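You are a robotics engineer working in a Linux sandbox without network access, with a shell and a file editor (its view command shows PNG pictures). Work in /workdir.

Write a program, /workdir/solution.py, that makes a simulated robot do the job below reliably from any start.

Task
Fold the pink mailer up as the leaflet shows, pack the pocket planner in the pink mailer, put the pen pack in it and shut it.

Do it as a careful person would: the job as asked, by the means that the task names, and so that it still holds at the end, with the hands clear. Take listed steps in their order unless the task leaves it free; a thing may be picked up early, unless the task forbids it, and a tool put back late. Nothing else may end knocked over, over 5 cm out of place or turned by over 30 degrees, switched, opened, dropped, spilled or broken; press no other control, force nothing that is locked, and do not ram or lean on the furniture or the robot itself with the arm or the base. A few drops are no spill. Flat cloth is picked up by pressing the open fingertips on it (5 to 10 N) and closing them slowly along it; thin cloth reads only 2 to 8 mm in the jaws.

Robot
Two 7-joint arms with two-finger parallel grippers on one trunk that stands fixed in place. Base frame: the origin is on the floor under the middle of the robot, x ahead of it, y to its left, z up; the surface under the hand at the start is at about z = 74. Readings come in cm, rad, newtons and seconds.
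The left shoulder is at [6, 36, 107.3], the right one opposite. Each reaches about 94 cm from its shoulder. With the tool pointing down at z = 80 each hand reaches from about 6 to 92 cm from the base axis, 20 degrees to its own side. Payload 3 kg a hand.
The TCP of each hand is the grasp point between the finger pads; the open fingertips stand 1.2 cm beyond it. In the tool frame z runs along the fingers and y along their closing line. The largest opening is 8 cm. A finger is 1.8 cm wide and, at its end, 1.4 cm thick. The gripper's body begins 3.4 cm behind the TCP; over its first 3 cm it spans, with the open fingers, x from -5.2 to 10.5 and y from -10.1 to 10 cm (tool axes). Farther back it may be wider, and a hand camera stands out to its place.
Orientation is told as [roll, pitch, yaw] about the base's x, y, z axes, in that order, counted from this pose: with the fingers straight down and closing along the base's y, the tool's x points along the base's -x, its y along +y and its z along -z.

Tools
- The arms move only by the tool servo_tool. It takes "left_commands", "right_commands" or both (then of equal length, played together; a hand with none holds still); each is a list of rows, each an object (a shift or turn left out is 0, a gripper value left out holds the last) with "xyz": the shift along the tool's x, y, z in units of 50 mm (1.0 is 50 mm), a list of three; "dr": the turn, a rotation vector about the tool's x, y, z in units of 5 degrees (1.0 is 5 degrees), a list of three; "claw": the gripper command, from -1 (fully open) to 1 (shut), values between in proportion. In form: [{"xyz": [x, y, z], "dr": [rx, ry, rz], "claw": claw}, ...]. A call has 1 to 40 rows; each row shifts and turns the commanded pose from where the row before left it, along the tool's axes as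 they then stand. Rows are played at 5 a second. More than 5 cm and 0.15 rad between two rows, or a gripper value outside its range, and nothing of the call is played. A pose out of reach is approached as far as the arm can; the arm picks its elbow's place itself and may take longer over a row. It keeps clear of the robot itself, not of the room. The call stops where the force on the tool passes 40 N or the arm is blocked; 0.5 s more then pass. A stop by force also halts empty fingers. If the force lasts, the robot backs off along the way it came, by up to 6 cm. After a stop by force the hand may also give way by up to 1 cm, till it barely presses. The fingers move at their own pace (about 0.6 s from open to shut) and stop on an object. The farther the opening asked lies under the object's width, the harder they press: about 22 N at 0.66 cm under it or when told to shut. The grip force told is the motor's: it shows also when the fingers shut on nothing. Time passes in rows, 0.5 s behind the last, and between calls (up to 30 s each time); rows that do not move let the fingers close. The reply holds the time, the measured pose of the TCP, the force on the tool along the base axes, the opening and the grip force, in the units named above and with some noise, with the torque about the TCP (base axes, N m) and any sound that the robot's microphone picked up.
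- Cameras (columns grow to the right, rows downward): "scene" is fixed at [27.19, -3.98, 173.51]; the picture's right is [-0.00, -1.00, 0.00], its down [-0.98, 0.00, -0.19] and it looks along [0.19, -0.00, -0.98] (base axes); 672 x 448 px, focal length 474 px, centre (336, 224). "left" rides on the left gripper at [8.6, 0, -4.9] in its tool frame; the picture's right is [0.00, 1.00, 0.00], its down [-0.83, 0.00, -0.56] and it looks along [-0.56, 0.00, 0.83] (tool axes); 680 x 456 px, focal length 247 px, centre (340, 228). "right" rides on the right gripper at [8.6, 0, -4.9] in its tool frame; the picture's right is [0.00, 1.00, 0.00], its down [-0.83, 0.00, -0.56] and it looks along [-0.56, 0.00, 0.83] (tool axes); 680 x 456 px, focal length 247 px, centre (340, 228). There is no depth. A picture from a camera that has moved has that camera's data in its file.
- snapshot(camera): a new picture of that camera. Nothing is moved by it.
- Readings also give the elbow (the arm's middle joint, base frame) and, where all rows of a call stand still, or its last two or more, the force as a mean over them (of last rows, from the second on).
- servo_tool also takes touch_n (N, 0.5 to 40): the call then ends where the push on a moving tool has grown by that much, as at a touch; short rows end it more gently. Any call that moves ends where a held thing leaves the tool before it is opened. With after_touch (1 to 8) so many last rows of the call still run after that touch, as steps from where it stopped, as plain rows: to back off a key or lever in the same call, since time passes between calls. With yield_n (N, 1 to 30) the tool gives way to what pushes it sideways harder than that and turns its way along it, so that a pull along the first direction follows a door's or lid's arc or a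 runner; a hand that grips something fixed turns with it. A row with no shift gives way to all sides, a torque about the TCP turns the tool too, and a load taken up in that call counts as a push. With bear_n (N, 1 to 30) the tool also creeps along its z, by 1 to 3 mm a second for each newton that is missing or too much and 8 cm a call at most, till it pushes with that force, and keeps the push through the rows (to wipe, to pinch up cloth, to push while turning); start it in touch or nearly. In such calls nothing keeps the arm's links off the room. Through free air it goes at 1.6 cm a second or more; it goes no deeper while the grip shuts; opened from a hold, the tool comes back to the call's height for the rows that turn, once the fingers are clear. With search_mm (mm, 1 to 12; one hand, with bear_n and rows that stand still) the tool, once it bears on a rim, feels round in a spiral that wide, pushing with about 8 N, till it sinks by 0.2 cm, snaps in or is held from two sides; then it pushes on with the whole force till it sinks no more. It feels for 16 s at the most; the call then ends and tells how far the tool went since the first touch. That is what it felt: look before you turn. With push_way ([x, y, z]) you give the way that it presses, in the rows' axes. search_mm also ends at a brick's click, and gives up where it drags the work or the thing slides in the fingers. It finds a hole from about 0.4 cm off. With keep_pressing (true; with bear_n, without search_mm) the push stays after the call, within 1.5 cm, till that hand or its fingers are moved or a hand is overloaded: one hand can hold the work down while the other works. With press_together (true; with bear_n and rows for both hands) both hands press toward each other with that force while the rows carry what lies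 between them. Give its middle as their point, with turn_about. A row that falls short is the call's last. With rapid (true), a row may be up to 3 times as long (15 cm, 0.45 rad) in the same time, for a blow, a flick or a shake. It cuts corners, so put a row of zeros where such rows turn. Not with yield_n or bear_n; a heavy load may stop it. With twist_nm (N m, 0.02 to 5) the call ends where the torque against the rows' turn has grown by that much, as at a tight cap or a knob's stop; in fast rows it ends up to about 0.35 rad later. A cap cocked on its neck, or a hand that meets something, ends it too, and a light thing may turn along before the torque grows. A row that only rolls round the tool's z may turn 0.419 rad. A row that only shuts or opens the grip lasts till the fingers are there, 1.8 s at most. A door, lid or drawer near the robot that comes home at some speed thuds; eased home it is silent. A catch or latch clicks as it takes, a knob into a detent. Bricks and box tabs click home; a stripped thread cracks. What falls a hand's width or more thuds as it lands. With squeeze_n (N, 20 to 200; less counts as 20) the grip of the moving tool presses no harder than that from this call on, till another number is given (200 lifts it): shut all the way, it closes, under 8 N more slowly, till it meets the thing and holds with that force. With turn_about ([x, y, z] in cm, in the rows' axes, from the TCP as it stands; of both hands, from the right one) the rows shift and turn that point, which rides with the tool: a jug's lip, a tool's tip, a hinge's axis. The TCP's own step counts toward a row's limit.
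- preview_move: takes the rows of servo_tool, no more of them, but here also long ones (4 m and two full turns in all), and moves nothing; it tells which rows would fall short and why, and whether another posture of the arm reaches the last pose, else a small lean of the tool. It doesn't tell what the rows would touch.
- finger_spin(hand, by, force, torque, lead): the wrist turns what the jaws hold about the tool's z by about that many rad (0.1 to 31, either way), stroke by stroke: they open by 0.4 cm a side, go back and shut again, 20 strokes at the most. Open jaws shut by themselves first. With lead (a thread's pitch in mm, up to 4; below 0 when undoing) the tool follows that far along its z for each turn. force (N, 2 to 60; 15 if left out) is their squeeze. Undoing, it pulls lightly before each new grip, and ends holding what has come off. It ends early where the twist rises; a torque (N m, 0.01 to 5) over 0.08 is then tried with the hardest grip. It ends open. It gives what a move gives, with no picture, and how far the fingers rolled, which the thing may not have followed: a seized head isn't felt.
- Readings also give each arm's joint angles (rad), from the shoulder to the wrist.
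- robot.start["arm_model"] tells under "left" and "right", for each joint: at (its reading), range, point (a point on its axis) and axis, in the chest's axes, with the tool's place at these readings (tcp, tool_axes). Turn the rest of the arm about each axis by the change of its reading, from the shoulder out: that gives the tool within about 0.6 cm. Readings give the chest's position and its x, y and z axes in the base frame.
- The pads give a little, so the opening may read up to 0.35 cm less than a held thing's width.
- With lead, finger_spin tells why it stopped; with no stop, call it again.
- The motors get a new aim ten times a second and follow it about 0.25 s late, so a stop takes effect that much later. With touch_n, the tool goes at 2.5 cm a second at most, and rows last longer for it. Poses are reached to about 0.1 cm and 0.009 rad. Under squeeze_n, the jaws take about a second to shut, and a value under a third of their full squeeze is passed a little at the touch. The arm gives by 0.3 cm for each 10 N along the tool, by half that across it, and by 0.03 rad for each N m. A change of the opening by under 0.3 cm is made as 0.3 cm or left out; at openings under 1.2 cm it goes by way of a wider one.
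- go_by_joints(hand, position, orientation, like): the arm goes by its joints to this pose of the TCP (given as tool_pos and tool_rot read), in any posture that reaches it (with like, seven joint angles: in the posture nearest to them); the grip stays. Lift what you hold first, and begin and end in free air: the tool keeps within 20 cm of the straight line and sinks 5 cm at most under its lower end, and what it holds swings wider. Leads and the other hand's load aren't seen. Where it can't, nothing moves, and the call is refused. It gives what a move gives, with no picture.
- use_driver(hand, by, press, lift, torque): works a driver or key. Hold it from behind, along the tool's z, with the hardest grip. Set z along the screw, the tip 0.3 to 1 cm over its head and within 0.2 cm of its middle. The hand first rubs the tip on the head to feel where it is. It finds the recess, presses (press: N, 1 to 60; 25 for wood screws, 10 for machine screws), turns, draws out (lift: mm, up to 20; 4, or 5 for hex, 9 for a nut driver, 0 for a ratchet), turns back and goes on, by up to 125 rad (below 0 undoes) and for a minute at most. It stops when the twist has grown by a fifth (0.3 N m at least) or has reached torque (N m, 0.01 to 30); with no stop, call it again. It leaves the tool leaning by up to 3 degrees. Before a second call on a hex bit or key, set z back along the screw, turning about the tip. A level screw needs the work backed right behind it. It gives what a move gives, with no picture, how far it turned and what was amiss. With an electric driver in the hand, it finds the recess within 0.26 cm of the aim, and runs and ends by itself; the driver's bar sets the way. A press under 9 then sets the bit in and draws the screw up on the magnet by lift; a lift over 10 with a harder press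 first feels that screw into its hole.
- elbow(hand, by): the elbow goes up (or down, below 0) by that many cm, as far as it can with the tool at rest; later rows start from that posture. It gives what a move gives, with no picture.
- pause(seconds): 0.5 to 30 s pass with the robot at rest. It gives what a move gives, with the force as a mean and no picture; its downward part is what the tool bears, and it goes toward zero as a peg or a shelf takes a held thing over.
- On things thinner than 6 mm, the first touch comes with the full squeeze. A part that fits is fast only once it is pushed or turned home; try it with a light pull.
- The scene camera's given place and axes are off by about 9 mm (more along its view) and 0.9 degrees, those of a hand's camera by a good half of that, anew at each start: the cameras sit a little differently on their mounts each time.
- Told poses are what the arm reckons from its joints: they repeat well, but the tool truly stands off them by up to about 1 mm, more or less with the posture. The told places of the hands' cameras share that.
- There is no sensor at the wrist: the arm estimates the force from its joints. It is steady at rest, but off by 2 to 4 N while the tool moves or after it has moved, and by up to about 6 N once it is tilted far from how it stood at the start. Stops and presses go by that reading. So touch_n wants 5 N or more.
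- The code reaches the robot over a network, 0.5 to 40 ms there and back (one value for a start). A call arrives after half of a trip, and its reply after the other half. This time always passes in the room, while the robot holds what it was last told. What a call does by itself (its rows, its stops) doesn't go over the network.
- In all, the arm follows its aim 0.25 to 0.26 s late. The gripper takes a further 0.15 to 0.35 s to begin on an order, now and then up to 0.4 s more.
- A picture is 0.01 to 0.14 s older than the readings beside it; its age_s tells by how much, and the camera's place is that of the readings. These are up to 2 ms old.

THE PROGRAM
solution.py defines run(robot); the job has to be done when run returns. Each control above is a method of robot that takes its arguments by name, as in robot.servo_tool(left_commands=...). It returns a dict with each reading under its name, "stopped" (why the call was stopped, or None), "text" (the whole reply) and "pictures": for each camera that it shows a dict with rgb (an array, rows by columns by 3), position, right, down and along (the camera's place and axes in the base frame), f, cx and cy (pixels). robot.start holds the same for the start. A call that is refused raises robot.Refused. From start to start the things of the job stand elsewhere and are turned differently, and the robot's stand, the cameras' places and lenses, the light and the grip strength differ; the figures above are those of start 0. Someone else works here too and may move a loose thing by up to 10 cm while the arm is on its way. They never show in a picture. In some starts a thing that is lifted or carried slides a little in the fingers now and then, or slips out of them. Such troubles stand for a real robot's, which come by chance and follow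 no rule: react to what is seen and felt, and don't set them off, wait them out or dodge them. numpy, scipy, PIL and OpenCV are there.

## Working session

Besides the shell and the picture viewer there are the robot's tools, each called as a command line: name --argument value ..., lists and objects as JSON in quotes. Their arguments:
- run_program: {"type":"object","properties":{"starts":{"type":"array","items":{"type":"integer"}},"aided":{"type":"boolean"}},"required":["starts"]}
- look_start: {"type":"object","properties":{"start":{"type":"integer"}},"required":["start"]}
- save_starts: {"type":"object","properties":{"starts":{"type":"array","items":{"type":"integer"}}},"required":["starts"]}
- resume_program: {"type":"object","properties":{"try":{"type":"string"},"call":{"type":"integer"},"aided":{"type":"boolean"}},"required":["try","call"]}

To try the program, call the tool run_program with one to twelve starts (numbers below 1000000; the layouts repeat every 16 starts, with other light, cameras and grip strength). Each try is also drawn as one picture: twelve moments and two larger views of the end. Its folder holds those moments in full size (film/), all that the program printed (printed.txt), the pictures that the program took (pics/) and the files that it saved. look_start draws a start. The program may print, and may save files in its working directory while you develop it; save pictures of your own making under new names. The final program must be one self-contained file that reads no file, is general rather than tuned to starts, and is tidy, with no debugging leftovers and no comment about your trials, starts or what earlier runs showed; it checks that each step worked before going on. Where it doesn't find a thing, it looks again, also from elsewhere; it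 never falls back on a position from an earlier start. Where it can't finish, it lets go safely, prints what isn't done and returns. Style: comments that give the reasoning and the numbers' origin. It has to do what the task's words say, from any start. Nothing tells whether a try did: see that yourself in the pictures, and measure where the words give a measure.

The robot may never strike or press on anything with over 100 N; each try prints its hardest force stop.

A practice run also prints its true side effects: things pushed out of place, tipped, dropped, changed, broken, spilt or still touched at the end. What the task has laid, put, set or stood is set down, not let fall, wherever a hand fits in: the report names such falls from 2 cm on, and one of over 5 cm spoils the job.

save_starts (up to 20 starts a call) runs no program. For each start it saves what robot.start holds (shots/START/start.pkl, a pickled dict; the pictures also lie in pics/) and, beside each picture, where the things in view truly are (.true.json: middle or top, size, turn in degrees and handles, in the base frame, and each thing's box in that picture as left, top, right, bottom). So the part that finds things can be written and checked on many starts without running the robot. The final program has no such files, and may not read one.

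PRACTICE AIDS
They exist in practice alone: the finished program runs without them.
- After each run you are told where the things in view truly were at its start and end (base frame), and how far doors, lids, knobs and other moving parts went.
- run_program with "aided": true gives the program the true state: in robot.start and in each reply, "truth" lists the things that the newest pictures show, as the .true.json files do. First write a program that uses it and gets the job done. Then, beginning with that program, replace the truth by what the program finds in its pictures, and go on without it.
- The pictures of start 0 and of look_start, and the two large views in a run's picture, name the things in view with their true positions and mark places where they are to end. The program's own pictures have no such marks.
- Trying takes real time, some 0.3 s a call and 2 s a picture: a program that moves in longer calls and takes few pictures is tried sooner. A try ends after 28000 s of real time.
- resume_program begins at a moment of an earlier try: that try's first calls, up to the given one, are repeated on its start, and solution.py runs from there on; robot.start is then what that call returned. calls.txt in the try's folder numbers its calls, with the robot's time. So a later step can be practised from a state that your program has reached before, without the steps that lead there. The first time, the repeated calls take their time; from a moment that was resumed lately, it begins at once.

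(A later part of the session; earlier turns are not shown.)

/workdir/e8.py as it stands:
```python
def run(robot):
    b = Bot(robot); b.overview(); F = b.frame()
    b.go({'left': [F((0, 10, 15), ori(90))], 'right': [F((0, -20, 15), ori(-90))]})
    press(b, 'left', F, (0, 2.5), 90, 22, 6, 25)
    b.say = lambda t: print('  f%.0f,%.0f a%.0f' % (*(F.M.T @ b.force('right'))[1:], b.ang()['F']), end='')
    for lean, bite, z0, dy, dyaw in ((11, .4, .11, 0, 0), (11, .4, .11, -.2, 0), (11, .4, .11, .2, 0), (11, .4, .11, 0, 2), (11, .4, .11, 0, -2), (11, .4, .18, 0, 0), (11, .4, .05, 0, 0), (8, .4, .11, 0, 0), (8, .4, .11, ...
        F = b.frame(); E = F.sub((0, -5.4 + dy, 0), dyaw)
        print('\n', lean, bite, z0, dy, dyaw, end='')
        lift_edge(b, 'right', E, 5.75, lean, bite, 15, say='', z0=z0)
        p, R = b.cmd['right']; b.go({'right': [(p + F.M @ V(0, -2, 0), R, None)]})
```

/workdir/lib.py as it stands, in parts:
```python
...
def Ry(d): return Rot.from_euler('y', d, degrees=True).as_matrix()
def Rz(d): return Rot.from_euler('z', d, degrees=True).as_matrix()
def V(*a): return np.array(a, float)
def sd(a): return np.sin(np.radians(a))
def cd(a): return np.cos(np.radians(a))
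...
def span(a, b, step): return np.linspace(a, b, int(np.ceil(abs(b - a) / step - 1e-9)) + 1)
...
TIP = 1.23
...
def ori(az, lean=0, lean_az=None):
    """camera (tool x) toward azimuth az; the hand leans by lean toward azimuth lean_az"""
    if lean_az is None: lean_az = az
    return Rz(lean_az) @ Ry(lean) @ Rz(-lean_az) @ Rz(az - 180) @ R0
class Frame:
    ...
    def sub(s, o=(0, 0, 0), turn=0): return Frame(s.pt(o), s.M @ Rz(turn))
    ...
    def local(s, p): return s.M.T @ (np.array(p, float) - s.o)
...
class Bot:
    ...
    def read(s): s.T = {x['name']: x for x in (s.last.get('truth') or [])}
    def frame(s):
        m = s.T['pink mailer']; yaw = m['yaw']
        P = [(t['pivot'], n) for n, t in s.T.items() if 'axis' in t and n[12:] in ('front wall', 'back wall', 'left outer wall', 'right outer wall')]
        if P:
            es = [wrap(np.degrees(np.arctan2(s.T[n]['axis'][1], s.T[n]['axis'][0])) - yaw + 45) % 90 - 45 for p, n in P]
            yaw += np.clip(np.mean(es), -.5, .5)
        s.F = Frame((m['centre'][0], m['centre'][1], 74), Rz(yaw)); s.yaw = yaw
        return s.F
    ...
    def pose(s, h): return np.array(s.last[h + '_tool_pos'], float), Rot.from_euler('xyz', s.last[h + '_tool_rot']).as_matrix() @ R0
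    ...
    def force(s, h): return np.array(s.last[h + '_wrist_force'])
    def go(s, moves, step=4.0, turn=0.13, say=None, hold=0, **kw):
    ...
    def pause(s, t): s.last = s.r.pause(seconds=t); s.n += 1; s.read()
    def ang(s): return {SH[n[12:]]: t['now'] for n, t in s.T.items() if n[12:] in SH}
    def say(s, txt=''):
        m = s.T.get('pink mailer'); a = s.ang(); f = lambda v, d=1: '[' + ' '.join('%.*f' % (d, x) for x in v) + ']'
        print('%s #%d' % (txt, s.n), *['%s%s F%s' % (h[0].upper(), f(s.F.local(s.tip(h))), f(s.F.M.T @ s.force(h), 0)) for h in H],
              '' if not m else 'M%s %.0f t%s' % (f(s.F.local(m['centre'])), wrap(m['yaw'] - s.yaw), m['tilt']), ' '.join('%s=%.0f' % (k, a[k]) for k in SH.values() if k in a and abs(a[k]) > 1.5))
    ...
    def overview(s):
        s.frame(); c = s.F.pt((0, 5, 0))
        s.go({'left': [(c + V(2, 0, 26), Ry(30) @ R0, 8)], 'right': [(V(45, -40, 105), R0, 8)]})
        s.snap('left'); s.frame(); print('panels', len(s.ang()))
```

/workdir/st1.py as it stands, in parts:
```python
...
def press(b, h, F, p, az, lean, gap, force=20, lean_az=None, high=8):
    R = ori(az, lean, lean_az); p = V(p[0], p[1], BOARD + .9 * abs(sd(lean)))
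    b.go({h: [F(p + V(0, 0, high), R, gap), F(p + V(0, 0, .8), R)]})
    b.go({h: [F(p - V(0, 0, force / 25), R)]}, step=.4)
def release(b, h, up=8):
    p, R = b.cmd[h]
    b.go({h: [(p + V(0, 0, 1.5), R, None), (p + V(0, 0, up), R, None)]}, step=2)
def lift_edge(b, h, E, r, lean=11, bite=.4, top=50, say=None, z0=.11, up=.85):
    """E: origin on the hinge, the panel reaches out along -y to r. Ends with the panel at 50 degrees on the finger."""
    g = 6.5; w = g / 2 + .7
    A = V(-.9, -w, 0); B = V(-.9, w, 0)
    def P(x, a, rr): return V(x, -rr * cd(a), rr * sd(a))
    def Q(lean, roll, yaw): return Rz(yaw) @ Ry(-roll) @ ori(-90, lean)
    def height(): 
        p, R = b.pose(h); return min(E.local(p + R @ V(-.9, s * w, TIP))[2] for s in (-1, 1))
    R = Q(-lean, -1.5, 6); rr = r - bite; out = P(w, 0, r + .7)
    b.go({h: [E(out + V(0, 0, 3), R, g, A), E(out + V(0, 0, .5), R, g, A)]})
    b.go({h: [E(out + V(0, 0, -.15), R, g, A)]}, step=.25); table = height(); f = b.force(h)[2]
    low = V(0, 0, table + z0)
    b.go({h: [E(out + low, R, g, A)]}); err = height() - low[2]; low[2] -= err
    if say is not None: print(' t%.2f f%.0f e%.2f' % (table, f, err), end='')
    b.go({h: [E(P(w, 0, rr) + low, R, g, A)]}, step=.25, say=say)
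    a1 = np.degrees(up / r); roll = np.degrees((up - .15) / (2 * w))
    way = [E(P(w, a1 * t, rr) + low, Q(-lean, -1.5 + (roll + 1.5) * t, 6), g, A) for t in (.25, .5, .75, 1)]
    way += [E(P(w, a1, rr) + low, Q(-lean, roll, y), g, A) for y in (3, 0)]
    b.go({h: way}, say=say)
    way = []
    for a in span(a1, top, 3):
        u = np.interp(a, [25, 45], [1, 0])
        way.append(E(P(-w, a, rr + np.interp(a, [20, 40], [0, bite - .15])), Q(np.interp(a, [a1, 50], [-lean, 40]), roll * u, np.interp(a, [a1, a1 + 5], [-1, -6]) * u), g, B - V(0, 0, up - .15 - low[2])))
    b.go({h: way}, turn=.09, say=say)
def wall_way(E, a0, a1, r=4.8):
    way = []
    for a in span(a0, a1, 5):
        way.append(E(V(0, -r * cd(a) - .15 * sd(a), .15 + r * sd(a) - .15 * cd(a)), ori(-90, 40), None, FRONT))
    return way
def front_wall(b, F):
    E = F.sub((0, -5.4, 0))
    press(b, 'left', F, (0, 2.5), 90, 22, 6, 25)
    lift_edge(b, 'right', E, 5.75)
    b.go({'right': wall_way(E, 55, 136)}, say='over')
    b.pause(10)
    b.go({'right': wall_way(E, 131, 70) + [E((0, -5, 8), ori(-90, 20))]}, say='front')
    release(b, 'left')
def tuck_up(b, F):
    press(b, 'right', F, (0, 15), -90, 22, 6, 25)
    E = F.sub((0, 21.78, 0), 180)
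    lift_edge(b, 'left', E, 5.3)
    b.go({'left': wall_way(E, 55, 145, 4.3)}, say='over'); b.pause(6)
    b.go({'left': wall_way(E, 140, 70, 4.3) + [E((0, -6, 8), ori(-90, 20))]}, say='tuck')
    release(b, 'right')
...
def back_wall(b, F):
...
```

resume_program --try "016_start1" --call 2 --aided true

```text
start 1: the program ran to its end; ended at 113 s after 89 calls; force stops 0; side effects: order box is still touched; picture: runs/020_start1/film.png
truly, at the start (base frame, cm): pink mailer middle [54.0, 7.7, 74.1], turned 6.0 degrees; pocket planner middle [54.4, -24.8, 75.2], turned -108.0 degrees; pink mailer inside top [54.0, 8.1, 74.3], turned 6.0 degrees; pen pack middle [63.6, -28.1, 75.2], turned -113.0 degrees; pink mailer back wall middle [53.1, 16.1, 74.1], turned to -0.0 degrees (shut 90.0, open 0.0); pink mailer lid middle [52.2, 24.2, 74.1], turned to -0.0 degrees (shut 90.0, open 0.0); pink mailer left back ear middle [42.3, 14.7, 74.1], turned to 0.0 degrees (shut 90.0, open 0.0); pink mailer right back ear middle [63.9, 17.1, 74.1], turned to 0.0 degrees (shut 90.0, open 0.0); pink mailer left lid wing middle [42.4, 23.2, 74.1], turned to 0.0 degrees (shut 90.0, open 0.0); pink mailer right lid wing middle [62.0, 25.3, 74.1], turned to 0.0 degrees (shut 90.0, open 0.0); pink mailer left outer wall middle [42.3, 6.4, 74.1], turned to -0.0 degrees (shut 90.0, open 0.0); pink mailer tuck flap middle [51.3, 32.0, 74.1], turned to -0.0 degrees (shut 90.0, open 0.0); pink mailer right outer wall middle [65.8, 9.1, 74.1], turned to -0.0 degrees (shut 90.0, open 0.0); pink mailer left wall top middle [39.0, 6.1, 74.1], turned to 0.0 degrees (shut 90.0, open 0.0); pink mailer front wall middle [54.9, -0.5, 74.1], turned to 0.0 degrees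 (shut 90.0, open 0.0); pink mailer right wall top middle [69.0, 9.4, 74.1], turned to 0.0 degrees (shut 90.0, open 0.0)
truly, at the end (base frame, cm): pink mailer middle [54.2, 7.9, 74.1], turned 6.0 degrees; pocket planner middle [54.4, -24.8, 75.2], turned -108.0 degrees; pink mailer inside top [54.1, 8.3, 74.3], turned 6.0 degrees; pen pack middle [63.6, -28.1, 75.2], turned -113.0 degrees; pink mailer back wall middle [53.3, 16.3, 74.1], turned to 0.0 degrees (shut 90.0, open 0.0); pink mailer front wall middle [55.0, -0.4, 74.2], turned to 0.8 degrees (shut 90.0, open 0.0); pink mailer left back ear middle [42.5, 15.0, 74.2], turned to 0.0 degrees (shut 90.0, open 0.0); pink mailer right back ear middle [64.2, 17.2, 74.2], turned to 0.0 degrees (shut 90.0, open 0.0); pink mailer left outer wall middle [42.4, 6.7, 74.2], turned to 0.0 degrees (shut 90.0, open 0.0); pink mailer right outer wall middle [65.9, 9.1, 74.2], turned to 0.0 degrees (shut 90.0, open 0.0); pink mailer left front ear middle [44.2, -1.3, 74.2], turned to 0.0 degrees (shut 90.0, open 0.0); pink mailer right front ear middle [65.8, 0.8, 74.2], turned to 0.0 degrees (shut 90.0, open 0.0); pink mailer lid middle [52.5, 24.4, 74.2], turned to -0.0 degrees (shut 90.0, open 0.0); pink mailer left wall top middle [39.2, 6.4, 74.2], turned to -0.0 degrees (shut 90.0, open 0.0); pink mailer right wall top middle [69.2, 9.4, 74.2], turned to -0.0 degrees (shut 90.0, open 0.0); pink mailer left lid wing middle [42.7, 23.4, 74.2], turned to -0.0 degrees (shut 90.0, open 0.0)
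truly, parts that move: pink mailer back wall turns from 90 (shut) to 0 (open) degrees: -0 at the start, -0 to 0.1 on the way, 0 at the end; pink mailer lid turns from 90 (shut) to 0 (open) degrees: -0 at the start, -0 to -0 on the way, -0 at the end; pink mailer left back ear turns from 90 (shut) to 0 (open) degrees: 0 at the start, 0 to 0 on the way, 0 at the end; pink mailer right back ear turns from 90 (shut) to 0 (open) degrees: 0 at the start, 0 to 0 on the way, 0 at the end; pink mailer left lid wing turns from 90 (shut) to 0 (open) degrees: 0 at the start, 0 to 0 on the way, -0 at the end; pink mailer right lid wing turns from 90 (shut) to 0 (open) degrees: 0 at the start, 0 to 0 on the way, 0 at the end; pink mailer left outer wall turns from 90 (shut) to 0 (open) degrees: -0 at the start, -0 to -0 on the way, 0 at the end; pink mailer tuck flap turns from 90 (shut) to 0 (open) degrees: -0 at the start, -0 to -0 on the way, -0 at the end
panels 12

 11 0.4 0.11 0 0 t0.04 f6 e-0.10  f-7,3 a-0  f-10,2 a7  f-7,-1 a12
 11 0.4 0.11 -0.2 0 t0.04 f8 e-0.10  f-5,2 a0  f-7,1 a7  f-5,-4 a12
 11 0.4 0.11 0.2 0 t0.03 f8 e-0.09  f-12,3 a0  f-15,3 a7  f-11,-1 a11
 11 0.4 0.11 0 2 t0.03 f9 e-0.10  f-11,2 a0  f-10,2 a7  f-6,-2 a11
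 11 0.4 0.11 0 -2 t0.02 f9 e-0.09  f-8,4 a0  f-14,6 a2  f-13,-0 a6
 11 0.4 0.18 0 0 t0.02 f12 e-0.17  f-10,4 a1  f-12,1 a8  f-8,-1 a12
 11 0.4 0.05 0 0 t0.04 f10 e-0.04  f-10,6 a0  f-10,6 a1  f-9,-0 a4
 8 0.4 0.11 0 0 t0.04 f9 e-0.10  f-8,4 a1  f-12,5 a7  f-9,-2 a11
 8 0.4 0.11 -0.2 0 t0.02 f9 e-0.11  f-5,3 a0  f-5,4 a0  f-7,-1 a4
 8 0.4 0.11 0.2 0 t0.03 f10 e-0.10  f-10,4 a1  f-17,5 a7  f-12,-0 a11
 14 0.4 0.11 0 0 t0.03 f12 e-0.10  f-6,4 a0  f-10,4 a0  f-8,-1 a4
 11 0.4 0.11 -0.3 0 t0.04 f11 e-0.11  f-5,3 a1  f-5,4 a0  f-5,-1 a4
```

```bash
cd /workdir && python - <<'E'
s=open('e8.py').read()
a=s.index("    b.say = "); c=s.index("        F = b.frame(); E")
s=s[:a]+'''    def say(t):
        p, R = b.pose('right'); P = [F.local(p + R @ V(-.9, s * 3.95, TIP)) for s in (-1, 1)]
        p, R = b.cmd['right']; C = [F.local(p + R @ V(-.9, s * 3.95, TIP)) for s in (-1, 1)]
        print('\\n   A %.2f %.2f (%.2f %.2f) B %.2f %.2f (%.2f %.2f) f%.0f,%.0f a%.0f' % (P[0][1] + 11.15, P[0][2], C[0][1] + 11.15, C[0][2], P[1][1] + 11.15, P[1][2], C[1][1] + 11.15, C[1][2], *(F.M.T @ b.force('right'))[1:], b.ang()['F']), end='')
    b.say = say
    for lean, bite, z0, dy, dyaw in ((11, .4, .11, 0, 0), (11, .4, .05, 0, 0), (11, .4, .18, 0, 0), (11, .4, .25, 0, 0), (14, .4, .11, 0, 0), (11, .4, .11, -.3, 0)):
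'''+s[c:]
open('e8.py','w').write(s)
E
cat lib.py st1.py e8.py > solution.py
```

```text
(no output)
```

resume_program --try "016_start1" --call 2 --aided true

```text
start 1: the program ran to its end; ended at 62 s after 47 calls; force stops 0; side effects: order box is still touched; picture: runs/021_start1/film.png
truly, at the start (base frame, cm): pink mailer middle [54.0, 7.7, 74.1], turned 6.0 degrees; pocket planner middle [54.4, -24.8, 75.2], turned -108.0 degrees; pink mailer inside top [54.0, 8.1, 74.3], turned 6.0 degrees; pen pack middle [63.6, -28.1, 75.2], turned -113.0 degrees; pink mailer back wall middle [53.1, 16.1, 74.1], turned to -0.0 degrees (shut 90.0, open 0.0); pink mailer lid middle [52.2, 24.2, 74.1], turned to -0.0 degrees (shut 90.0, open 0.0); pink mailer left back ear middle [42.3, 14.7, 74.1], turned to 0.0 degrees (shut 90.0, open 0.0); pink mailer right back ear middle [63.9, 17.1, 74.1], turned to 0.0 degrees (shut 90.0, open 0.0); pink mailer left lid wing middle [42.4, 23.2, 74.1], turned to 0.0 degrees (shut 90.0, open 0.0); pink mailer right lid wing middle [62.0, 25.3, 74.1], turned to 0.0 degrees (shut 90.0, open 0.0); pink mailer left outer wall middle [42.3, 6.4, 74.1], turned to -0.0 degrees (shut 90.0, open 0.0); pink mailer tuck flap middle [51.3, 32.0, 74.1], turned to -0.0 degrees (shut 90.0, open 0.0); pink mailer right outer wall middle [65.8, 9.1, 74.1], turned to -0.0 degrees (shut 90.0, open 0.0); pink mailer left wall top middle [39.0, 6.1, 74.1], turned to 0.0 degrees (shut 90.0, open 0.0); pink mailer front wall middle [54.9, -0.5, 74.1], turned to 0.0 degrees (shut 90.0, open 0.0); pink mailer right wall top middle [69.0, 9.4, 74.1], turned to 0.0 degrees (shut 90.0, open 0.0)
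truly, at the end (base frame, cm): pink mailer middle [54.1, 7.9, 74.1], turned 6.0 degrees; pocket planner middle [54.4, -24.8, 75.2], turned -108.0 degrees; pink mailer inside top [54.1, 8.3, 74.3], turned 6.0 degrees; pen pack middle [63.6, -28.1, 75.2], turned -113.0 degrees; pink mailer back wall middle [53.3, 16.2, 74.1], turned to 0.0 degrees (shut 90.0, open 0.0); pink mailer front wall middle [55.0, -0.4, 74.2], turned to 0.8 degrees (shut 90.0, open 0.0); pink mailer left back ear middle [42.5, 14.9, 74.2], turned to 0.0 degrees (shut 90.0, open 0.0); pink mailer left outer wall middle [42.4, 6.6, 74.2], turned to 0.0 degrees (shut 90.0, open 0.0); pink mailer right back ear middle [64.1, 17.1, 74.2], turned to 0.0 degrees (shut 90.0, open 0.0); pink mailer left front ear middle [44.2, -1.4, 74.2], turned to 0.0 degrees (shut 90.0, open 0.0); pink mailer right outer wall middle [65.9, 9.1, 74.2], turned to 0.0 degrees (shut 90.0, open 0.0); pink mailer right front ear middle [65.8, 0.8, 74.2], turned to 0.0 degrees (shut 90.0, open 0.0); pink mailer lid middle [52.4, 24.3, 74.2], turned to -0.0 degrees (shut 90.0, open 0.0); pink mailer left wall top middle [39.1, 6.3, 74.2], turned to -0.0 degrees (shut 90.0, open 0.0); pink mailer right wall top middle [69.1, 9.4, 74.2], turned to -0.0 degrees (shut 90.0, open 0.0); pink mailer left lid wing middle [42.6, 23.3, 74.2], turned to -0.0 degrees (shut 90.0, open 0.0)
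truly, parts that move: pink mailer back wall turns from 90 (shut) to 0 (open) degrees: -0 at the start, -0 to 0.1 on the way, 0 at the end; pink mailer lid turns from 90 (shut) to 0 (open) degrees: -0 at the start, -0 to -0 on the way, -0 at the end; pink mailer left back ear turns from 90 (shut) to 0 (open) degrees: 0 at the start, 0 to 0 on the way, 0 at the end; pink mailer right back ear turns from 90 (shut) to 0 (open) degrees: 0 at the start, 0 to 0 on the way, 0 at the end; pink mailer left lid wing turns from 90 (shut) to 0 (open) degrees: 0 at the start, 0 to 0 on the way, -0 at the end; pink mailer right lid wing turns from 90 (shut) to 0 (open) degrees: 0 at the start, 0 to 0 on the way, 0 at the end; pink mailer left outer wall turns from 90 (shut) to 0 (open) degrees: -0 at the start, -0 to -0 on the way, 0 at the end; pink mailer tuck flap turns from 90 (shut) to 0 (open) degrees: -0 at the start, -0 to -0 on the way, -0 at the end
panels 12

 11 0.4 0.11 0 0 t0.04 f6 e-0.10
   A -0.12 0.14 (0.40 0.26) B -0.86 0.34 (-0.43 0.46) f-7,3 a-0
   A -0.17 0.72 (0.46 1.04) B -0.19 0.07 (0.46 0.34) f-10,2 a7
   A -0.74 1.29 (-0.27 1.64) B 0.02 0.59 (0.56 0.94) f-7,-1 a12
 11 0.4 0.05 0 0 t0.04 f8 e-0.05
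   A -0.22 0.03 (0.40 0.14) B -0.92 0.21 (-0.43 0.34) f-9,5 a0
   A -0.19 0.73 (0.46 0.92) B -0.24 0.10 (0.46 0.22) f-11,4 a7
   A -0.79 1.12 (-0.27 1.52) B -0.06 0.42 (0.55 0.82) f-8,-2 a10
 11 0.4 0.18 0 0 t0.04 f9 e-0.17
   A -0.18 0.13 (0.40 0.39) B -0.91 0.36 (-0.43 0.59) f-7,0 a1
   A -0.16 0.87 (0.46 1.18) B -0.21 0.17 (0.46 0.48) f-11,-1 a8
   A -0.72 1.43 (-0.26 1.77) B 0.03 0.71 (0.56 1.07) f-7,-1 a13
 11 0.4 0.25 0 0 t0.04 f8 e-0.14
   A -0.10 0.19 (0.40 0.42) B -0.83 0.40 (-0.43 0.63) f-6,0 a-0
   A 0.29 1.07 (0.46 1.21) B 0.27 0.38 (0.46 0.51) f-0,1 a-0
   A -0.34 1.55 (-0.26 1.81) B 0.48 0.87 (0.57 1.11) f1,1 a-0
 14 0.4 0.11 0 0 t0.05 f10 e-0.10
   A -0.20 0.03 (0.40 0.25) B -0.89 0.20 (-0.43 0.46) f-9,3 a0
   A -0.18 0.75 (0.46 1.04) B -0.25 0.08 (0.46 0.34) f-13,4 a7
   A -0.75 1.26 (-0.29 1.64) B -0.01 0.56 (0.54 0.94) f-9,-2 a12
 11 0.4 0.11 -0.3 0 t0.03 f9 e-0.10
   A -0.27 0.05 (0.10 0.24) B -1.02 0.22 (-0.73 0.44) f-7,5 a0
   A -0.17 0.74 (0.16 1.02) B -0.24 0.08 (0.16 0.33) f-7,5 a1
   A -0.99 1.17 (-0.57 1.62) B -0.20 0.45 (0.25 0.92) f-7,-1 a4
```

```bash
cd /workdir && python - <<'E'
s=open('st1.py').read()
a=s.index('def lift_edge'); c=s.index('def wall_way')
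s=s[:a]+'''def lift_edge(b, h, E, r, lean=12, bite=.4, top=50, say=None):
    """E: origin on the hinge, the panel reaches out along -y to r. Ends with the panel at 50 degrees on the finger."""
    g = 6.5; w = g / 2 + .7
    A = V(-.9, -w, 0); B = V(-.9, w, 0)
    def P(x, a, rr): return V(x, -rr * cd(a), rr * sd(a))
    def Q(lean, roll, yaw): return Rz(yaw) @ Ry(-roll) @ ori(-90, lean)
    def finger(pt): 
        p, R = b.pose(h); return E.local(p + R @ (pt + V(0, 0, TIP)))
    R = Q(-lean, -4, 6); rr = r - bite; out = P(w, 0, r + .6)
    b.go({h: [E(out + V(0, 0, 3), R, g, A), E(out + V(0, 0, .5), R, g, A)]})
    b.go({h: [E(out + V(0, 0, -.1), R, g, A), E(P(w, 0, rr) + V(0, 0, -.05), R, g, A)]}, step=.25, say=say)
    b.go({h: [E(P(w, 8 * t, rr), Q(-lean, -4 + 5 * t, 6), g, A) for t in (.25, .5, .75, 1)]}, say=say)
    at = finger(A); sag = V(0, 0, rr * sd(8) - at[2])
    edge = np.hypot(at[1], at[2]) - .18
    if say is not None: print(' edge %.2f' % (edge - r), end='')
    a1 = np.degrees(.95 / r); roll = 4
    rr = edge - bite + .1
    b.go({h: [E(P(w, a1, rr) + sag, Q(-lean, roll, y), g, A) for y in (6, 3, 0)]}, say=say)
    way = []
    for a in span(a1, top, 3):
        u = np.interp(a, [25, 45], [1, 0])
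        way.append(E(P(-w, a, rr + np.interp(a, [20, 40], [0, bite - .2])) + sag * u, Q(np.interp(a, [a1, 50], [-lean, 40]), roll * u, np.interp(a, [a1, a1 + 5], [-1, -6]) * u), g, B - V(0, 0, .55)))
    b.go({h: way}, turn=.09, say=say)
'''+s[c:]
open('st1.py','w').write(s)
s=open('e8.py').read()
a=s.index("    def say"); c=s.index("        F = b.frame(); E")
s=s[:a]+'''    def say(t):
        p, R = b.pose('right'); P = [F.local(p + R @ V(-.9, s * 3.95, TIP)) for s in (-1, 1)]
        print(' |A%.2f B%.2f f%.0f,%.0f a%.0f' % (P[0][2], P[1][2], *(F.M.T @ b.force('right'))[1:], b.ang()['F']), end='')
    b.say = say
    for lean, bite, dy, dyaw in ((12, .4, 0, 0), (12, .4, -.2, 0), (12, .4, -.3, 0), (12, .4, .2, 0), (12, .4, .4, 0), (12, .4, 0, 2), (12, .4, 0, -2), (9, .4, 0, 0), (15, .4, 0, 0), (12, .4, -.4, 0)):
'''+s[c:].replace(', z0=z0','').replace(' z0,','')
open('e8.py','w').write(s)
E
cat lib.py st1.py e8.py > solution.py
```

```text
(no output)
```

resume_program --try "016_start1" --call 2 --aided true

```text
start 1: the program ran to its end; ended at 89 s after 65 calls; force stops 0; side effects: order box is still touched; picture: runs/022_start1/film.png
truly, at the start (base frame, cm): pink mailer middle [54.0, 7.7, 74.1], turned 6.0 degrees; pocket planner middle [54.4, -24.8, 75.2], turned -108.0 degrees; pink mailer inside top [54.0, 8.1, 74.3], turned 6.0 degrees; pen pack middle [63.6, -28.1, 75.2], turned -113.0 degrees; pink mailer back wall middle [53.1, 16.1, 74.1], turned to -0.0 degrees (shut 90.0, open 0.0); pink mailer lid middle [52.2, 24.2, 74.1], turned to -0.0 degrees (shut 90.0, open 0.0); pink mailer left back ear middle [42.3, 14.7, 74.1], turned to 0.0 degrees (shut 90.0, open 0.0); pink mailer right back ear middle [63.9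, 17.1, 74.1], turned to 0.0 degrees (shut 90.0, open 0.0); pink mailer left lid wing middle [42.4, 23.2, 74.1], turned to 0.0 degrees (shut 90.0, open 0.0); pink mailer right lid wing middle [62.0, 25.3, 74.1], turned to 0.0 degrees (shut 90.0, open 0.0); pink mailer left outer wall middle [42.3, 6.4, 74.1], turned to -0.0 degrees (shut 90.0, open 0.0); pink mailer tuck flap middle [51.3, 32.0, 74.1], turned to -0.0 degrees (shut 90.0, open 0.0); pink mailer right outer wall middle [65.8, 9.1, 74.1], turned to -0.0 degrees (shut 90.0, open 0.0); pink mailer left wall top middle [39.0, 6.1, 74.1], turned to 0.0 degrees (shut 90.0, open 0.0); pink mailer front wall middle [54.9, -0.5, 74.1], turned to 0.0 degrees (shut 90.0, open 0.0); pink mailer right wall top middle [69.0, 9.4, 74.1], turned to 0.0 degrees (shut 90.0, open 0.0)
truly, at the end (base frame, cm): pink mailer middle [54.2, 8.0, 74.1], turned 6.0 degrees; pocket planner middle [54.4, -24.8, 75.2], turned -108.0 degrees; pink mailer inside top [54.1, 8.4, 74.3], turned 6.0 degrees; pen pack middle [63.6, -28.1, 75.2], turned -113.0 degrees; pink mailer back wall middle [53.3, 16.3, 74.2], turned to 0.1 degrees (shut 90.0, open 0.0); pink mailer front wall middle [55.0, -0.3, 74.1], turned to -0.0 degrees (shut 90.0, open 0.0); pink mailer left back ear middle [42.5, 15.0, 74.2], turned to 0.0 degrees (shut 90.0, open 0.0); pink mailer right back ear middle [64.1, 17.3, 74.2], turned to 0.0 degrees (shut 90.0, open 0.0); pink mailer left front ear middle [44.2, -1.3, 74.2], turned to 0.0 degrees (shut 90.0, open 0.0); pink mailer left outer wall middle [42.4, 6.8, 74.2], turned to 0.0 degrees (shut 90.0, open 0.0); pink mailer right outer wall middle [65.9, 9.3, 74.2], turned to 0.0 degrees (shut 90.0, open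 0.0); pink mailer right front ear middle [65.8, 1.0, 74.2], turned to 0.0 degrees (shut 90.0, open 0.0); pink mailer lid middle [52.4, 24.5, 74.2], turned to -0.1 degrees (shut 90.0, open 0.0); pink mailer left wall top middle [39.2, 6.4, 74.2], turned to -0.0 degrees (shut 90.0, open 0.0); pink mailer right wall top middle [69.2, 9.6, 74.2], turned to -0.0 degrees (shut 90.0, open 0.0); pink mailer left lid wing middle [42.6, 23.5, 74.2], turned to -0.0 degrees (shut 90.0, open 0.0)
truly, parts that move: pink mailer back wall turns from 90 (shut) to 0 (open) degrees: -0 at the start, -0 to 0.1 on the way, 0.1 at the end; pink mailer lid turns from 90 (shut) to 0 (open) degrees: -0 at the start, -0.1 to -0 on the way, -0.1 at the end; pink mailer left back ear turns from 90 (shut) to 0 (open) degrees: 0 at the start, 0 to 0 on the way, 0 at the end; pink mailer right back ear turns from 90 (shut) to 0 (open) degrees: 0 at the start, 0 to 0 on the way, 0 at the end; pink mailer left lid wing turns from 90 (shut) to 0 (open) degrees: 0 at the start, 0 to 0 on the way, -0 at the end; pink mailer right lid wing turns from 90 (shut) to 0 (open) degrees: 0 at the start, 0 to 0 on the way, 0 at the end; pink mailer left outer wall turns from 90 (shut) to 0 (open) degrees: -0 at the start, -0 to -0 on the way, 0 at the end; pink mailer tuck flap turns from 90 (shut) to 0 (open) degrees: -0 at the start, -0 to -0 on the way, -0 at the end
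panels 12

 12 0.4 0 0 |A0.08 B0.56 f-10,7 a0 |A0.50 B0.41 f-9,-0 a4 edge -0.05 |A0.83 B0.28 f-11,-1 a8 |A1.37 B0.80 f-8,-2 a11
 12 0.4 -0.2 0 |A0.07 B0.55 f-7,8 a-0 |A0.57 B0.44 f-6,-0 a5 edge -0.20 |A0.79 B0.25 f-10,-1 a8 |A1.30 B0.75 f-7,-2 a7
 12 0.4 -0.3 0 |A0.09 B0.57 f-6,5 a0 |A0.50 B0.41 f-3,-1 a4 edge -0.25 |A0.82 B0.28 f-9,-1 a8 |A1.29 B0.74 f-6,-2 a10
 12 0.4 0.2 0 |A0.06 B0.55 f-14,10 a0 |A0.38 B0.27 f-10,0 a3 edge 0.17 |A1.04 B0.48 f-10,-1 a9 |A1.51 B0.92 f-8,-2 a11
 12 0.4 0.4 0 |A0.07 B0.54 f-14,10 a-0 |A0.42 B0.35 f-12,0 a4 edge 0.26 |A0.98 B0.48 f-11,-0 a9 |A1.55 B0.98 f-7,-3 a12
 12 0.4 0 2 |A0.05 B0.52 f-13,9 a0 |A0.44 B0.33 f-8,-1 a4 edge 0.16 |A0.97 B0.43 f-5,-1 a9 |A1.64 B1.08 f0,1 a-0
 12 0.4 0 -2 |A0.07 B0.53 f-7,8 a-0 |A0.41 B0.34 f-4,-1 a4 edge -0.08 |A0.85 B0.36 f-9,0 a5 |A1.36 B0.81 f-9,-1 a10
 9 0.4 0 0 |A0.06 B0.52 f-10,8 a0 |A0.44 B0.32 f-6,-1 a4 edge 0.02 |A0.87 B0.34 f-8,-2 a7 |A1.35 B0.78 f-6,-3 a10
 15 0.4 0 0 |A0.06 B0.55 f-9,7 a0 |A0.53 B0.38 f-6,-1 a5 edge 0.02 |A0.81 B0.28 f-7,-0 a7 |A1.34 B0.76 f-5,-2 a12
 12 0.4 -0.4 0 |A0.04 B0.52 f-6,6 a-0 |A0.53 B0.42 f-2,-1 a5 edge -0.32 |A0.77 B0.21 f-8,0 a7 |A1.30 B0.75 f-6,-2 a10
```

```bash
cd /workdir && python - <<'E'
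s=open('st1.py').read()
a=s.index('    b.go({h: [E(P(w, a1, rr) + sag'); c=s.index('def wall_way')
s=s[:a]+'''    b.go({h: [E(P(w, a1, rr) + sag, Q(-lean, roll, y), g, A) for y in (6, 3, 1, -1)]}, say=say)
    way = []
    for a in span(a1, top, 2.5):
        u = np.interp(a, [30, 50], [1, 0])
        way.append(E(P(-w, a, rr - .15 + np.interp(a, [25, 45], [0, bite - .1])) + sag * u, Q(np.interp(a, [20, 55], [-lean, 40]), roll * u, np.interp(a, [a1, a1 + 6], [-2, -6]) * u), g, B - V(0, 0, .55)))
    b.go({h: way}, turn=.09, say=say)
'''+s[c:]
s=s.replace('top=50','top=55').replace('wall_way(E, 55,','wall_way(E, 60,')
open('st1.py','w').write(s)
E
cat > e9.py <<'E'
def run(robot):
    b = Bot(robot); b.overview(); F = b.frame()
    b.go({'left': [F((0, 10, 15), ori(90))], 'right': [F((0, -20, 15), ori(-90))]})
    press(b, 'left', F, (0, 2.5), 90, 22, 6, 25)
    keep = b.say
    b.say = lambda t: print(' a%.0f' % b.ang()['F'], end='')
    for lean, bite, dy, dyaw in ((12, .4, 0, 0), (12, .4, -.2, 0), (12, .4, .3, 0), (12, .4, 0, 2), (12, .4, 0, -2), (12, .4, -.3, 1)):
        F = b.frame(); E = F.sub((0, -5.4 + dy, 0), dyaw)
        print('\n', lean, bite, dy, dyaw, end='')
        lift_edge(b, 'right', E, 5.75, lean, bite, 15, say='')
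        p, R = b.cmd['right']; b.go({'right': [(p + F.M @ V(0, -2, 0), R, None)]})
    b.say = keep; print(); release(b, 'left'); F = b.frame()
    front_wall(b, F)
    b.go({'left': [F((0, 30, 15), ori(90))], 'right': [F((0, 10, 15), ori(-90))]})
    tuck_up(b, b.frame())
    b.go({'right': [F((0, 5, 15), ori(-90))]})
    back_wall(b, b.frame())
E
cat lib.py st1.py e9.py > solution.py
```

```text
(no output)
```

resume_program --try "016_start1" --call 2 --aided true

```text
start 1: the program ran to its end; ended at 164 s after 80 calls; force stops 0; side effects: none; picture: runs/023_start1/film.png
truly, at the start (base frame, cm): pink mailer middle [54.0, 7.7, 74.1], turned 6.0 degrees; pocket planner middle [54.4, -24.8, 75.2], turned -108.0 degrees; pink mailer inside top [54.0, 8.1, 74.3], turned 6.0 degrees; pen pack middle [63.6, -28.1, 75.2], turned -113.0 degrees; pink mailer back wall middle [53.1, 16.1, 74.1], turned to -0.0 degrees (shut 90.0, open 0.0); pink mailer lid middle [52.2, 24.2, 74.1], turned to -0.0 degrees (shut 90.0, open 0.0); pink mailer left back ear middle [42.3, 14.7, 74.1], turned to 0.0 degrees (shut 90.0, open 0.0); pink mailer right back ear middle [63.9, 17.1, 74.1], turned to 0.0 degrees (shut 90.0, open 0.0); pink mailer left lid wing middle [42.4, 23.2, 74.1], turned to 0.0 degrees (shut 90.0, open 0.0); pink mailer right lid wing middle [62.0, 25.3, 74.1], turned to 0.0 degrees (shut 90.0, open 0.0); pink mailer left outer wall middle [42.3, 6.4, 74.1], turned to -0.0 degrees (shut 90.0, open 0.0); pink mailer tuck flap middle [51.3, 32.0, 74.1], turned to -0.0 degrees (shut 90.0, open 0.0); pink mailer right outer wall middle [65.8, 9.1, 74.1], turned to -0.0 degrees (shut 90.0, open 0.0); pink mailer left wall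 top middle [39.0, 6.1, 74.1], turned to 0.0 degrees (shut 90.0, open 0.0); pink mailer front wall middle [54.9, -0.5, 74.1], turned to 0.0 degrees (shut 90.0, open 0.0); pink mailer right wall top middle [69.0, 9.4, 74.1], turned to 0.0 degrees (shut 90.0, open 0.0)
truly, at the end (base frame, cm): pink mailer middle [54.4, 7.9, 74.1], turned 6.0 degrees; pocket planner middle [54.4, -24.8, 75.2], turned -108.0 degrees; pink mailer inside top [54.3, 8.3, 74.3], turned 6.0 degrees; pen pack middle [63.6, -28.1, 75.2], turned -113.0 degrees; pink mailer tuck flap middle [52.4, 27.2, 84.4], turned to -2.7 degrees (shut 90.0, open 0.0); pink mailer front wall middle [55.2, -0.4, 74.2], turned to 0.1 degrees (shut 90.0, open 0.0); pink mailer lid middle [52.9, 22.3, 78.3], turned to 52.0 degrees (shut 90.0, open 0.0); pink mailer back wall middle [53.5, 16.2, 74.2], turned to 0.1 degrees (shut 90.0, open 0.0); pink mailer left outer wall middle [42.6, 6.7, 74.2], turned to 0.1 degrees (shut 90.0, open 0.0); pink mailer left front ear middle [44.4, -1.4, 74.2], turned to 0.0 degrees (shut 90.0, open 0.0); pink mailer right outer wall middle [66.1, 9.0, 74.2], turned to 0.0 degrees (shut 90.0, open 0.0); pink mailer right front ear middle [66.0, 0.8, 74.2], turned to 0.0 degrees (shut 90.0, open 0.0); pink mailer left lid wing middle [43.1, 21.3, 78.3], turned to 0.3 degrees (shut 90.0, open 0.0); pink mailer right lid wing middle [62.7, 23.3, 78.3], turned to 0.2 degrees (shut 90.0, open 0.0); pink mailer left wall top middle [39.4, 6.3, 74.2], turned to -0.0 degrees (shut 90.0, open 0.0); pink mailer left back ear middle [42.7, 14.9, 74.2], turned to 0.5 degrees (shut 90.0, open 0.0)
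truly, parts that move: pink mailer back wall turns from 90 (shut) to 0 (open) degrees: -0 at the start, -0.1 to 10.1 on the way, 0.1 at the end; pink mailer lid turns from 90 (shut) to 0 (open) degrees: -0 at the start, -0.1 to 94.4 on the way, 52 at the end; pink mailer left back ear turns from 90 (shut) to 0 (open) degrees: 0 at the start, 0 to 0.5 on the way, 0.5 at the end; pink mailer right back ear turns from 90 (shut) to 0 (open) degrees: 0 at the start, 0 to 0.3 on the way, 0.3 at the end; pink mailer left lid wing turns from 90 (shut) to 0 (open) degrees: 0 at the start, 0 to 0.3 on the way, 0.3 at the end; pink mailer right lid wing turns from 90 (shut) to 0 (open) degrees: 0 at the start, 0 to 0.2 on the way, 0.2 at the end; pink mailer left outer wall turns from 90 (shut) to 0 (open) degrees: -0 at the start, -0 to 0.1 on the way, 0.1 at the end; pink mailer tuck flap turns from 90 (shut) to 0 (open) degrees: -0 at the start, -29.6 to 144.6 on the way, -2.7 at the end
panels 12

 12 0.4 0 0 a0 a5 edge -0.04 a8 a12
 12 0.4 -0.2 0 a-0 a4 edge -0.22 a8 a12
 12 0.4 0.3 0 a0 a3 edge 0.24 a9 a9
 12 0.4 0 2 a0 a4 edge 0.14 a8 a-0
 12 0.4 0 -2 a-0 a4 edge -0.09 a7 a12
 12 0.4 -0.3 1 a-0 a3 edge -0.19 a4 a8
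over #50 L[0.0 2.5 0.7] F[-6 2 23] R[-0.2 -2.9 2.7] F[1 -0 -2] M[0.1 -0.0 0.1] 0 t0 
front #52 L[0.1 2.5 0.6] F[-5 1 22] R[-0.2 -10.6 7.7] F[0 1 0] M[0.1 -0.0 0.1] 0 t0 
over #62 L[-0.0 19.1 2.3] F[1 3 2] R[-0.0 14.8 0.6] F[-4 -7 23] M[0.0 0.0 0.2] -1 t0 T=144
tuck #64 L[-0.0 27.8 8.0] F[1 0 -1] R[-0.0 14.8 0.6] F[-4 -6 22] M[0.0 0.0 0.2] -1 t0 T=85
pinch #70 L[-0.1 22.1 2.5] F[1 -3 0] R[-0.1 -2.4 0.4] F[-7 -4 27] M[0.0 0.0 0.1] 0 t0 T=81
(2, -2, 60) #71 L[-0.1 22.9 2.4] F[-1 -2 0] R[-0.1 -2.4 0.4] F[-7 -5 29] M[0.1 0.1 0.1] 0 t0 T=60
(20, -28, 60) #72 L[-0.1 22.9 2.8] F[-1 8 -1] R[-0.1 -2.4 0.4] F[-7 -4 27] M[0.1 0.1 0.1] 0 t0 B=2 T=60
(45, -55, 60) #73 L[0.1 22.0 4.7] F[-2 21 2] R[0.0 -2.6 0.4] F[-5 -8 28] M[0.2 -0.1 0.1] -1 t0 B=3 L=7 T=61
(90, -85, 60) #74 L[0.1 18.2 9.7] F[-6 24 19] R[0.0 -2.7 0.4] F[-4 -8 27] M[0.2 -0.2 0.1] -1 t0 L=43 T=50
(134, -100, 65) #75 L[0.1 11.0 12.5] F[3 3 1] R[0.0 -2.7 0.4] F[-5 -8 27] M[0.2 -0.2 0.1] -1 t0 L=94 T=-29
relax #77 L[-0.1 17.0 12.1] F[0 -1 -4] R[0.1 -2.5 0.4] F[-4 -6 27] M[0.2 -0.1 0.1] 0 t0 B=10 L=52 T=-7
back #79 L[0.0 21.2 17.9] F[1 -1 -1] R[0.1 -2.5 0.4] F[-3 -5 26] M[0.2 -0.0 0.1] 0 t0 L=52 T=-3
```

```bash
cd /workdir && cat > e10.py <<'E'
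def run(robot):
    b = Bot(robot); b.overview(); F = b.frame()
    b.go({'left': [F((0, 10, 15), ori(90))], 'right': [F((0, -20, 15), ori(-90))]})
    press(b, 'left', F, (0, 2.5), 90, 22, 6, 25)
    go = b.go
    def slow(moves, **kw):
        for wp in moves['right']:
            go({'right': [wp]}, **dict(kw, say=None))
            p, R = b.pose('right'); P = [F.local(p + R @ V(-.9, s * 3.95, TIP)) for s in (-1, 1)]
            if P[0][2] > .3 and P[0][1] > -11.6 or b.ang()['F'] > 2: print('A %.2f %.2f B %.2f %.2f f%.0f,%.0f a%.1f' % (P[0][1] + 11.15, P[0][2], P[1][1] + 11.15, P[1][2], *(F.M.T @ b.force('right'))[1:], b.ang()['F']))
    b.go = slow
    for dyaw, top in ((2, 15), (0, 55)):
        F = b.frame(); E = F.sub((0, -5.4, 0), dyaw); print(dyaw)
        lift_edge(b, 'right', E, 5.75, top=top)
        p, R = b.cmd['right']; go({'right': [(p + F.M @ V(0, -2, 0), R, None)]})
E
cat lib.py st1.py e10.py > solution.py
```

```text
(no output)
```

resume_program --try "016_start1" --call 2 --aided true

```text
start 1: the program ran to its end; ended at 50 s after 55 calls; force stops 0; side effects: order box is still touched; picture: runs/024_start1/film.png
truly, at the start (base frame, cm): pink mailer middle [54.0, 7.7, 74.1], turned 6.0 degrees; pocket planner middle [54.4, -24.8, 75.2], turned -108.0 degrees; pink mailer inside top [54.0, 8.1, 74.3], turned 6.0 degrees; pen pack middle [63.6, -28.1, 75.2], turned -113.0 degrees; pink mailer back wall middle [53.1, 16.1, 74.1], turned to -0.0 degrees (shut 90.0, open 0.0); pink mailer lid middle [52.2, 24.2, 74.1], turned to -0.0 degrees (shut 90.0, open 0.0); pink mailer left back ear middle [42.3, 14.7, 74.1], turned to 0.0 degrees (shut 90.0, open 0.0); pink mailer right back ear middle [63.9, 17.1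, 74.1], turned to 0.0 degrees (shut 90.0, open 0.0); pink mailer left lid wing middle [42.4, 23.2, 74.1], turned to 0.0 degrees (shut 90.0, open 0.0); pink mailer right lid wing middle [62.0, 25.3, 74.1], turned to 0.0 degrees (shut 90.0, open 0.0); pink mailer left outer wall middle [42.3, 6.4, 74.1], turned to -0.0 degrees (shut 90.0, open 0.0); pink mailer tuck flap middle [51.3, 32.0, 74.1], turned to -0.0 degrees (shut 90.0, open 0.0); pink mailer right outer wall middle [65.8, 9.1, 74.1], turned to -0.0 degrees (shut 90.0, open 0.0); pink mailer left wall top middle [39.0, 6.1, 74.1], turned to 0.0 degrees (shut 90.0, open 0.0); pink mailer front wall middle [54.9, -0.5, 74.1], turned to 0.0 degrees (shut 90.0, open 0.0); pink mailer right wall top middle [69.0, 9.4, 74.1], turned to 0.0 degrees (shut 90.0, open 0.0)
truly, at the end (base frame, cm): pink mailer middle [54.1, 7.9, 74.1], turned 6.0 degrees; pocket planner middle [54.4, -24.8, 75.2], turned -108.0 degrees; pink mailer inside top [54.1, 8.3, 74.3], turned 6.0 degrees; pen pack middle [63.6, -28.1, 75.2], turned -113.0 degrees; pink mailer front wall middle [54.9, -0.1, 75.3], turned to 22.7 degrees (shut 90.0, open 0.0); pink mailer back wall middle [53.3, 16.3, 74.2], turned to 0.1 degrees (shut 90.0, open 0.0); pink mailer right front ear middle [65.7, 1.1, 75.2], turned to 0.0 degrees (shut 90.0, open 0.0); pink mailer left front ear middle [44.1, -1.1, 75.2], turned to -0.0 degrees (shut 90.0, open 0.0); pink mailer left back ear middle [42.5, 15.0, 74.2], turned to 0.0 degrees (shut 90.0, open 0.0); pink mailer right back ear middle [64.1, 17.2, 74.2], turned to 0.0 degrees (shut 90.0, open 0.0); pink mailer left outer wall middle [42.4, 6.7, 74.2], turned to 0.0 degrees (shut 90.0, open 0.0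); pink mailer right outer wall middle [65.9, 9.1, 74.2], turned to 0.1 degrees (shut 90.0, open 0.0); pink mailer lid middle [52.4, 24.4, 74.2], turned to -0.1 degrees (shut 90.0, open 0.0); pink mailer left wall top middle [39.1, 6.4, 74.2], turned to -0.0 degrees (shut 90.0, open 0.0); pink mailer right wall top middle [69.1, 9.5, 74.2], turned to -0.0 degrees (shut 90.0, open 0.0); pink mailer left lid wing middle [42.6, 23.5, 74.2], turned to -0.0 degrees (shut 90.0, open 0.0)
truly, parts that move: pink mailer back wall turns from 90 (shut) to 0 (open) degrees: -0 at the start, -0 to 0.3 on the way, 0.1 at the end; pink mailer lid turns from 90 (shut) to 0 (open) degrees: -0 at the start, -0.1 to -0 on the way, -0.1 at the end; pink mailer left back ear turns from 90 (shut) to 0 (open) degrees: 0 at the start, 0 to 0 on the way, 0 at the end; pink mailer right back ear turns from 90 (shut) to 0 (open) degrees: 0 at the start, 0 to 0 on the way, 0 at the end; pink mailer left lid wing turns from 90 (shut) to 0 (open) degrees: 0 at the start, 0 to 0 on the way, -0 at the end; pink mailer right lid wing turns from 90 (shut) to 0 (open) degrees: 0 at the start, 0 to 0 on the way, 0 at the end; pink mailer left outer wall turns from 90 (shut) to 0 (open) degrees: -0 at the start, -0 to -0 on the way, 0 at the end; pink mailer tuck flap turns from 90 (shut) to 0 (open) degrees: -0 at the start, -0 to -0 on the way, -0 at the end
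panels 12
2
A -0.12 0.24 B -1.10 0.31 f-9,0 a2.1
A -0.09 0.47 B -1.03 0.34 f-10,-0 a4.5
A -0.10 0.89 B -1.06 0.39 f-7,0 a8.7
A -0.07 0.92 B -0.62 0.40 f-8,-1 a8.7
A -0.06 0.91 B -0.36 0.39 f-7,-1 a8.9
A -0.05 0.94 B -0.16 0.40 f-8,-1 a9.1
A -0.12 0.97 B -0.14 0.41 f-5,-1 a9.2
A -0.25 1.06 B -0.14 0.52 f-6,-2 a10.2
A -0.42 1.18 B -0.12 0.62 f-6,-2 a11.3
A -0.57 1.34 B -0.08 0.80 f-6,-3 a13.0
0
A -0.18 0.41 B -0.85 0.34 f-9,-0 a3.8
A -0.15 0.87 B -0.85 0.35 f-6,-1 a8.3
A -0.14 0.92 B -0.45 0.38 f-6,-1 a8.8
A -0.16 0.87 B -0.26 0.33 f-8,-0 a7.9
A -0.28 0.84 B -0.20 0.31 f-12,0 a7.6
A -0.41 0.86 B -0.19 0.30 f-10,0 a7.5
A -0.56 1.03 B -0.14 0.51 f-8,-1 a9.5
A -0.78 1.29 B -0.13 0.73 f-8,-2 a11.6
A -0.81 1.34 B -0.09 0.81 f-9,-2 a12.8
A -0.75 1.61 B -0.02 1.08 f-9,-2 a15.3
A -0.63 1.92 B 0.10 1.38 f-10,-2 a15.2
A -0.54 2.04 B 0.19 1.49 f-11,-2 a16.1
A -0.46 2.28 B 0.30 1.75 f-12,-1 a18.8
A -0.33 2.58 B 0.42 2.04 f-11,-1 a21.8
A -0.17 2.78 B 0.54 2.28 f-11,0 a24.5
A 0.06 2.93 B 0.66 2.49 f-11,2 a26.7
A 0.27 3.08 B 0.77 2.70 f-11,2 a29.0
A 0.55 3.23 B 0.96 2.96 f-12,2 a32.0
A 0.81 3.38 B 1.09 3.16 f-11,3 a34.6
A 1.14 3.44 B 1.38 3.27 f-8,1 a38.4
A 1.53 3.56 B 1.70 3.44 f-7,1 a42.0
A 1.79 3.64 B 1.93 3.57 f-7,2 a44.3
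A 2.27 3.71 B 2.30 3.68 f-3,-2 a48.1
A 2.40 3.77 B 2.46 3.77 f-3,-2 a49.4
A 2.70 3.96 B 2.76 3.99 f-3,-4 a52.4
```

```bash
cd /workdir && python - <<'E'
s=open('st1.py').read()
a=s.index('def lift_edge'); c=s.index('def wall_way')
s=s[:a]+'''def lift_edge(b, h, E, r, lean=24, bite=.4, top=55, say=None, up=1.5):
    """E: origin on the hinge, the panel reaches out along -y to r. Ends with the panel at 50 degrees on the finger."""
    g = 6.5; w = g / 2 + .7
    A = V(-.9, -w, 0); B = V(-.9, w, 0)
    def P(x, a, rr): return V(x, -rr * cd(a), rr * sd(a))
    def Q(lean, roll, yaw): return Rz(yaw) @ Ry(-roll) @ ori(-90, lean)
    def finger(pt): 
        p, R = b.pose(h); return E.local(p + R @ (pt + V(0, 0, TIP)))
    R = Q(-lean, -4, 9); rr = r - bite; out = P(w, 0, r + .6)
    b.go({h: [E(out + V(0, 0, 3), R, g, A), E(out + V(0, 0, .5), R, g, A)]})
    b.go({h: [E(out + V(0, 0, -.05), R, g, A), E(P(w, 0, rr), R, g, A)]}, step=.25, say=say)
    b.go({h: [E(P(w, 10 * t, rr), Q(-lean, -4 + 6 * t, 9), g, A) for t in (.25, .5, .75, 1)]}, say=say)
    at = finger(A); sag = V(0, 0, rr * sd(10) - at[2])
    edge = np.hypot(at[1], at[2]) - .18
    if say is not None: print(' edge %.2f' % (edge - r), end='')
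    a1 = np.degrees(up / r); drop = up - .4; roll = np.degrees(drop / 2 / w)
    rr = edge - bite + .1
    way = [E(P(w, (10 + a1) / 2, rr) + sag, Q(-lean, (2 + roll) / 2, 9), g, A)]
    b.go({h: way + [E(P(w, a1, rr) + sag, Q(-lean, roll, y), g, A) for y in (9, 6, 4, 2, 0)]}, say=say)
    way = []; Bc = B - V(0, 0, drop / cd(lean))
    keys = [(a1, -lean, -2), (a1 + 1, -lean, -6), (a1 + 2, -lean + 6, -6), (a1 + 3, -lean + 12, -6), (a1 + 4, -lean + 18, -6)]
    keys += [(a, np.interp(a, [a1 + 4, 55], [-lean + 18, 40]), -6) for a in span(a1 + 4, 55, 3)[1:] if a <= top]
    for a, l, y in keys:
        u = np.interp(a, [25, 50], [1, 0])
        way.append(E(P(-w, a, rr - .1 + np.interp(a, [25, 45], [0, bite - .1])) + sag * u, Q(l, roll * u, y * u), g, Bc))
    b.go({h: way}, turn=.11, say=say)
'''+s[c:]
open('st1.py','w').write(s)
E
cat > e9.py <<'E'
def run(robot):
    b = Bot(robot); b.overview(); F = b.frame()
    b.go({'left': [F((0, 10, 15), ori(90))], 'right': [F((0, -20, 15), ori(-90))]})
    press(b, 'left', F, (0, 2.5), 90, 22, 6, 25)
    keep = b.say
    def say(t):
        p, R = b.pose('right'); P = [F.local(p + R @ V(-.9, s * 3.95, TIP)) for s in (-1, 1)]
        print(' |A%.2f B%.2f f%.0f,%.0f a%.0f' % (P[0][2], P[1][2], *(F.M.T @ b.force('right'))[1:], b.ang()['F']), end='')
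    b.say = say
    for lean, bite, dy, dyaw in ((24, .4, 0, 0), (24, .4, -.2, 0), (24, .4, .3, 0), (24, .4, 0, 2), (24, .4, 0, -2), (24, .4, -.3, 1), (24, .3, 0, 0), (24, .5, 0, 0), (24, .4, 0, 1), (24, .4, 0, -1)):
        F = b.frame(); E = F.sub((0, -5.4 + dy, 0), dyaw)
        print('\n', lean, bite, dy, dyaw, end='')
        lift_edge(b, 'right', E, 5.75, lean, bite, 15, say='')
        p, R = b.cmd['right']; b.go({'right': [(p + F.M @ V(0, -2, 0), R, None)]})
        if b.ang()['F'] > 1.5:
            print(' res', b.ang()['F'], end='')
            b.go({'right': [F((0, -13, 4), ori(-90)), F((0, -10.2, 4), ori(-90)), F((0, -10.2, .1), ori(-90))]}); b.pause(2); b.go({'right': [F((0, -10.2, 4), ori(-90))]}); print(' >', b.ang()['F'], end='')
E
cat lib.py st1.py e9.py > solution.py
```

```text
(no output)
```

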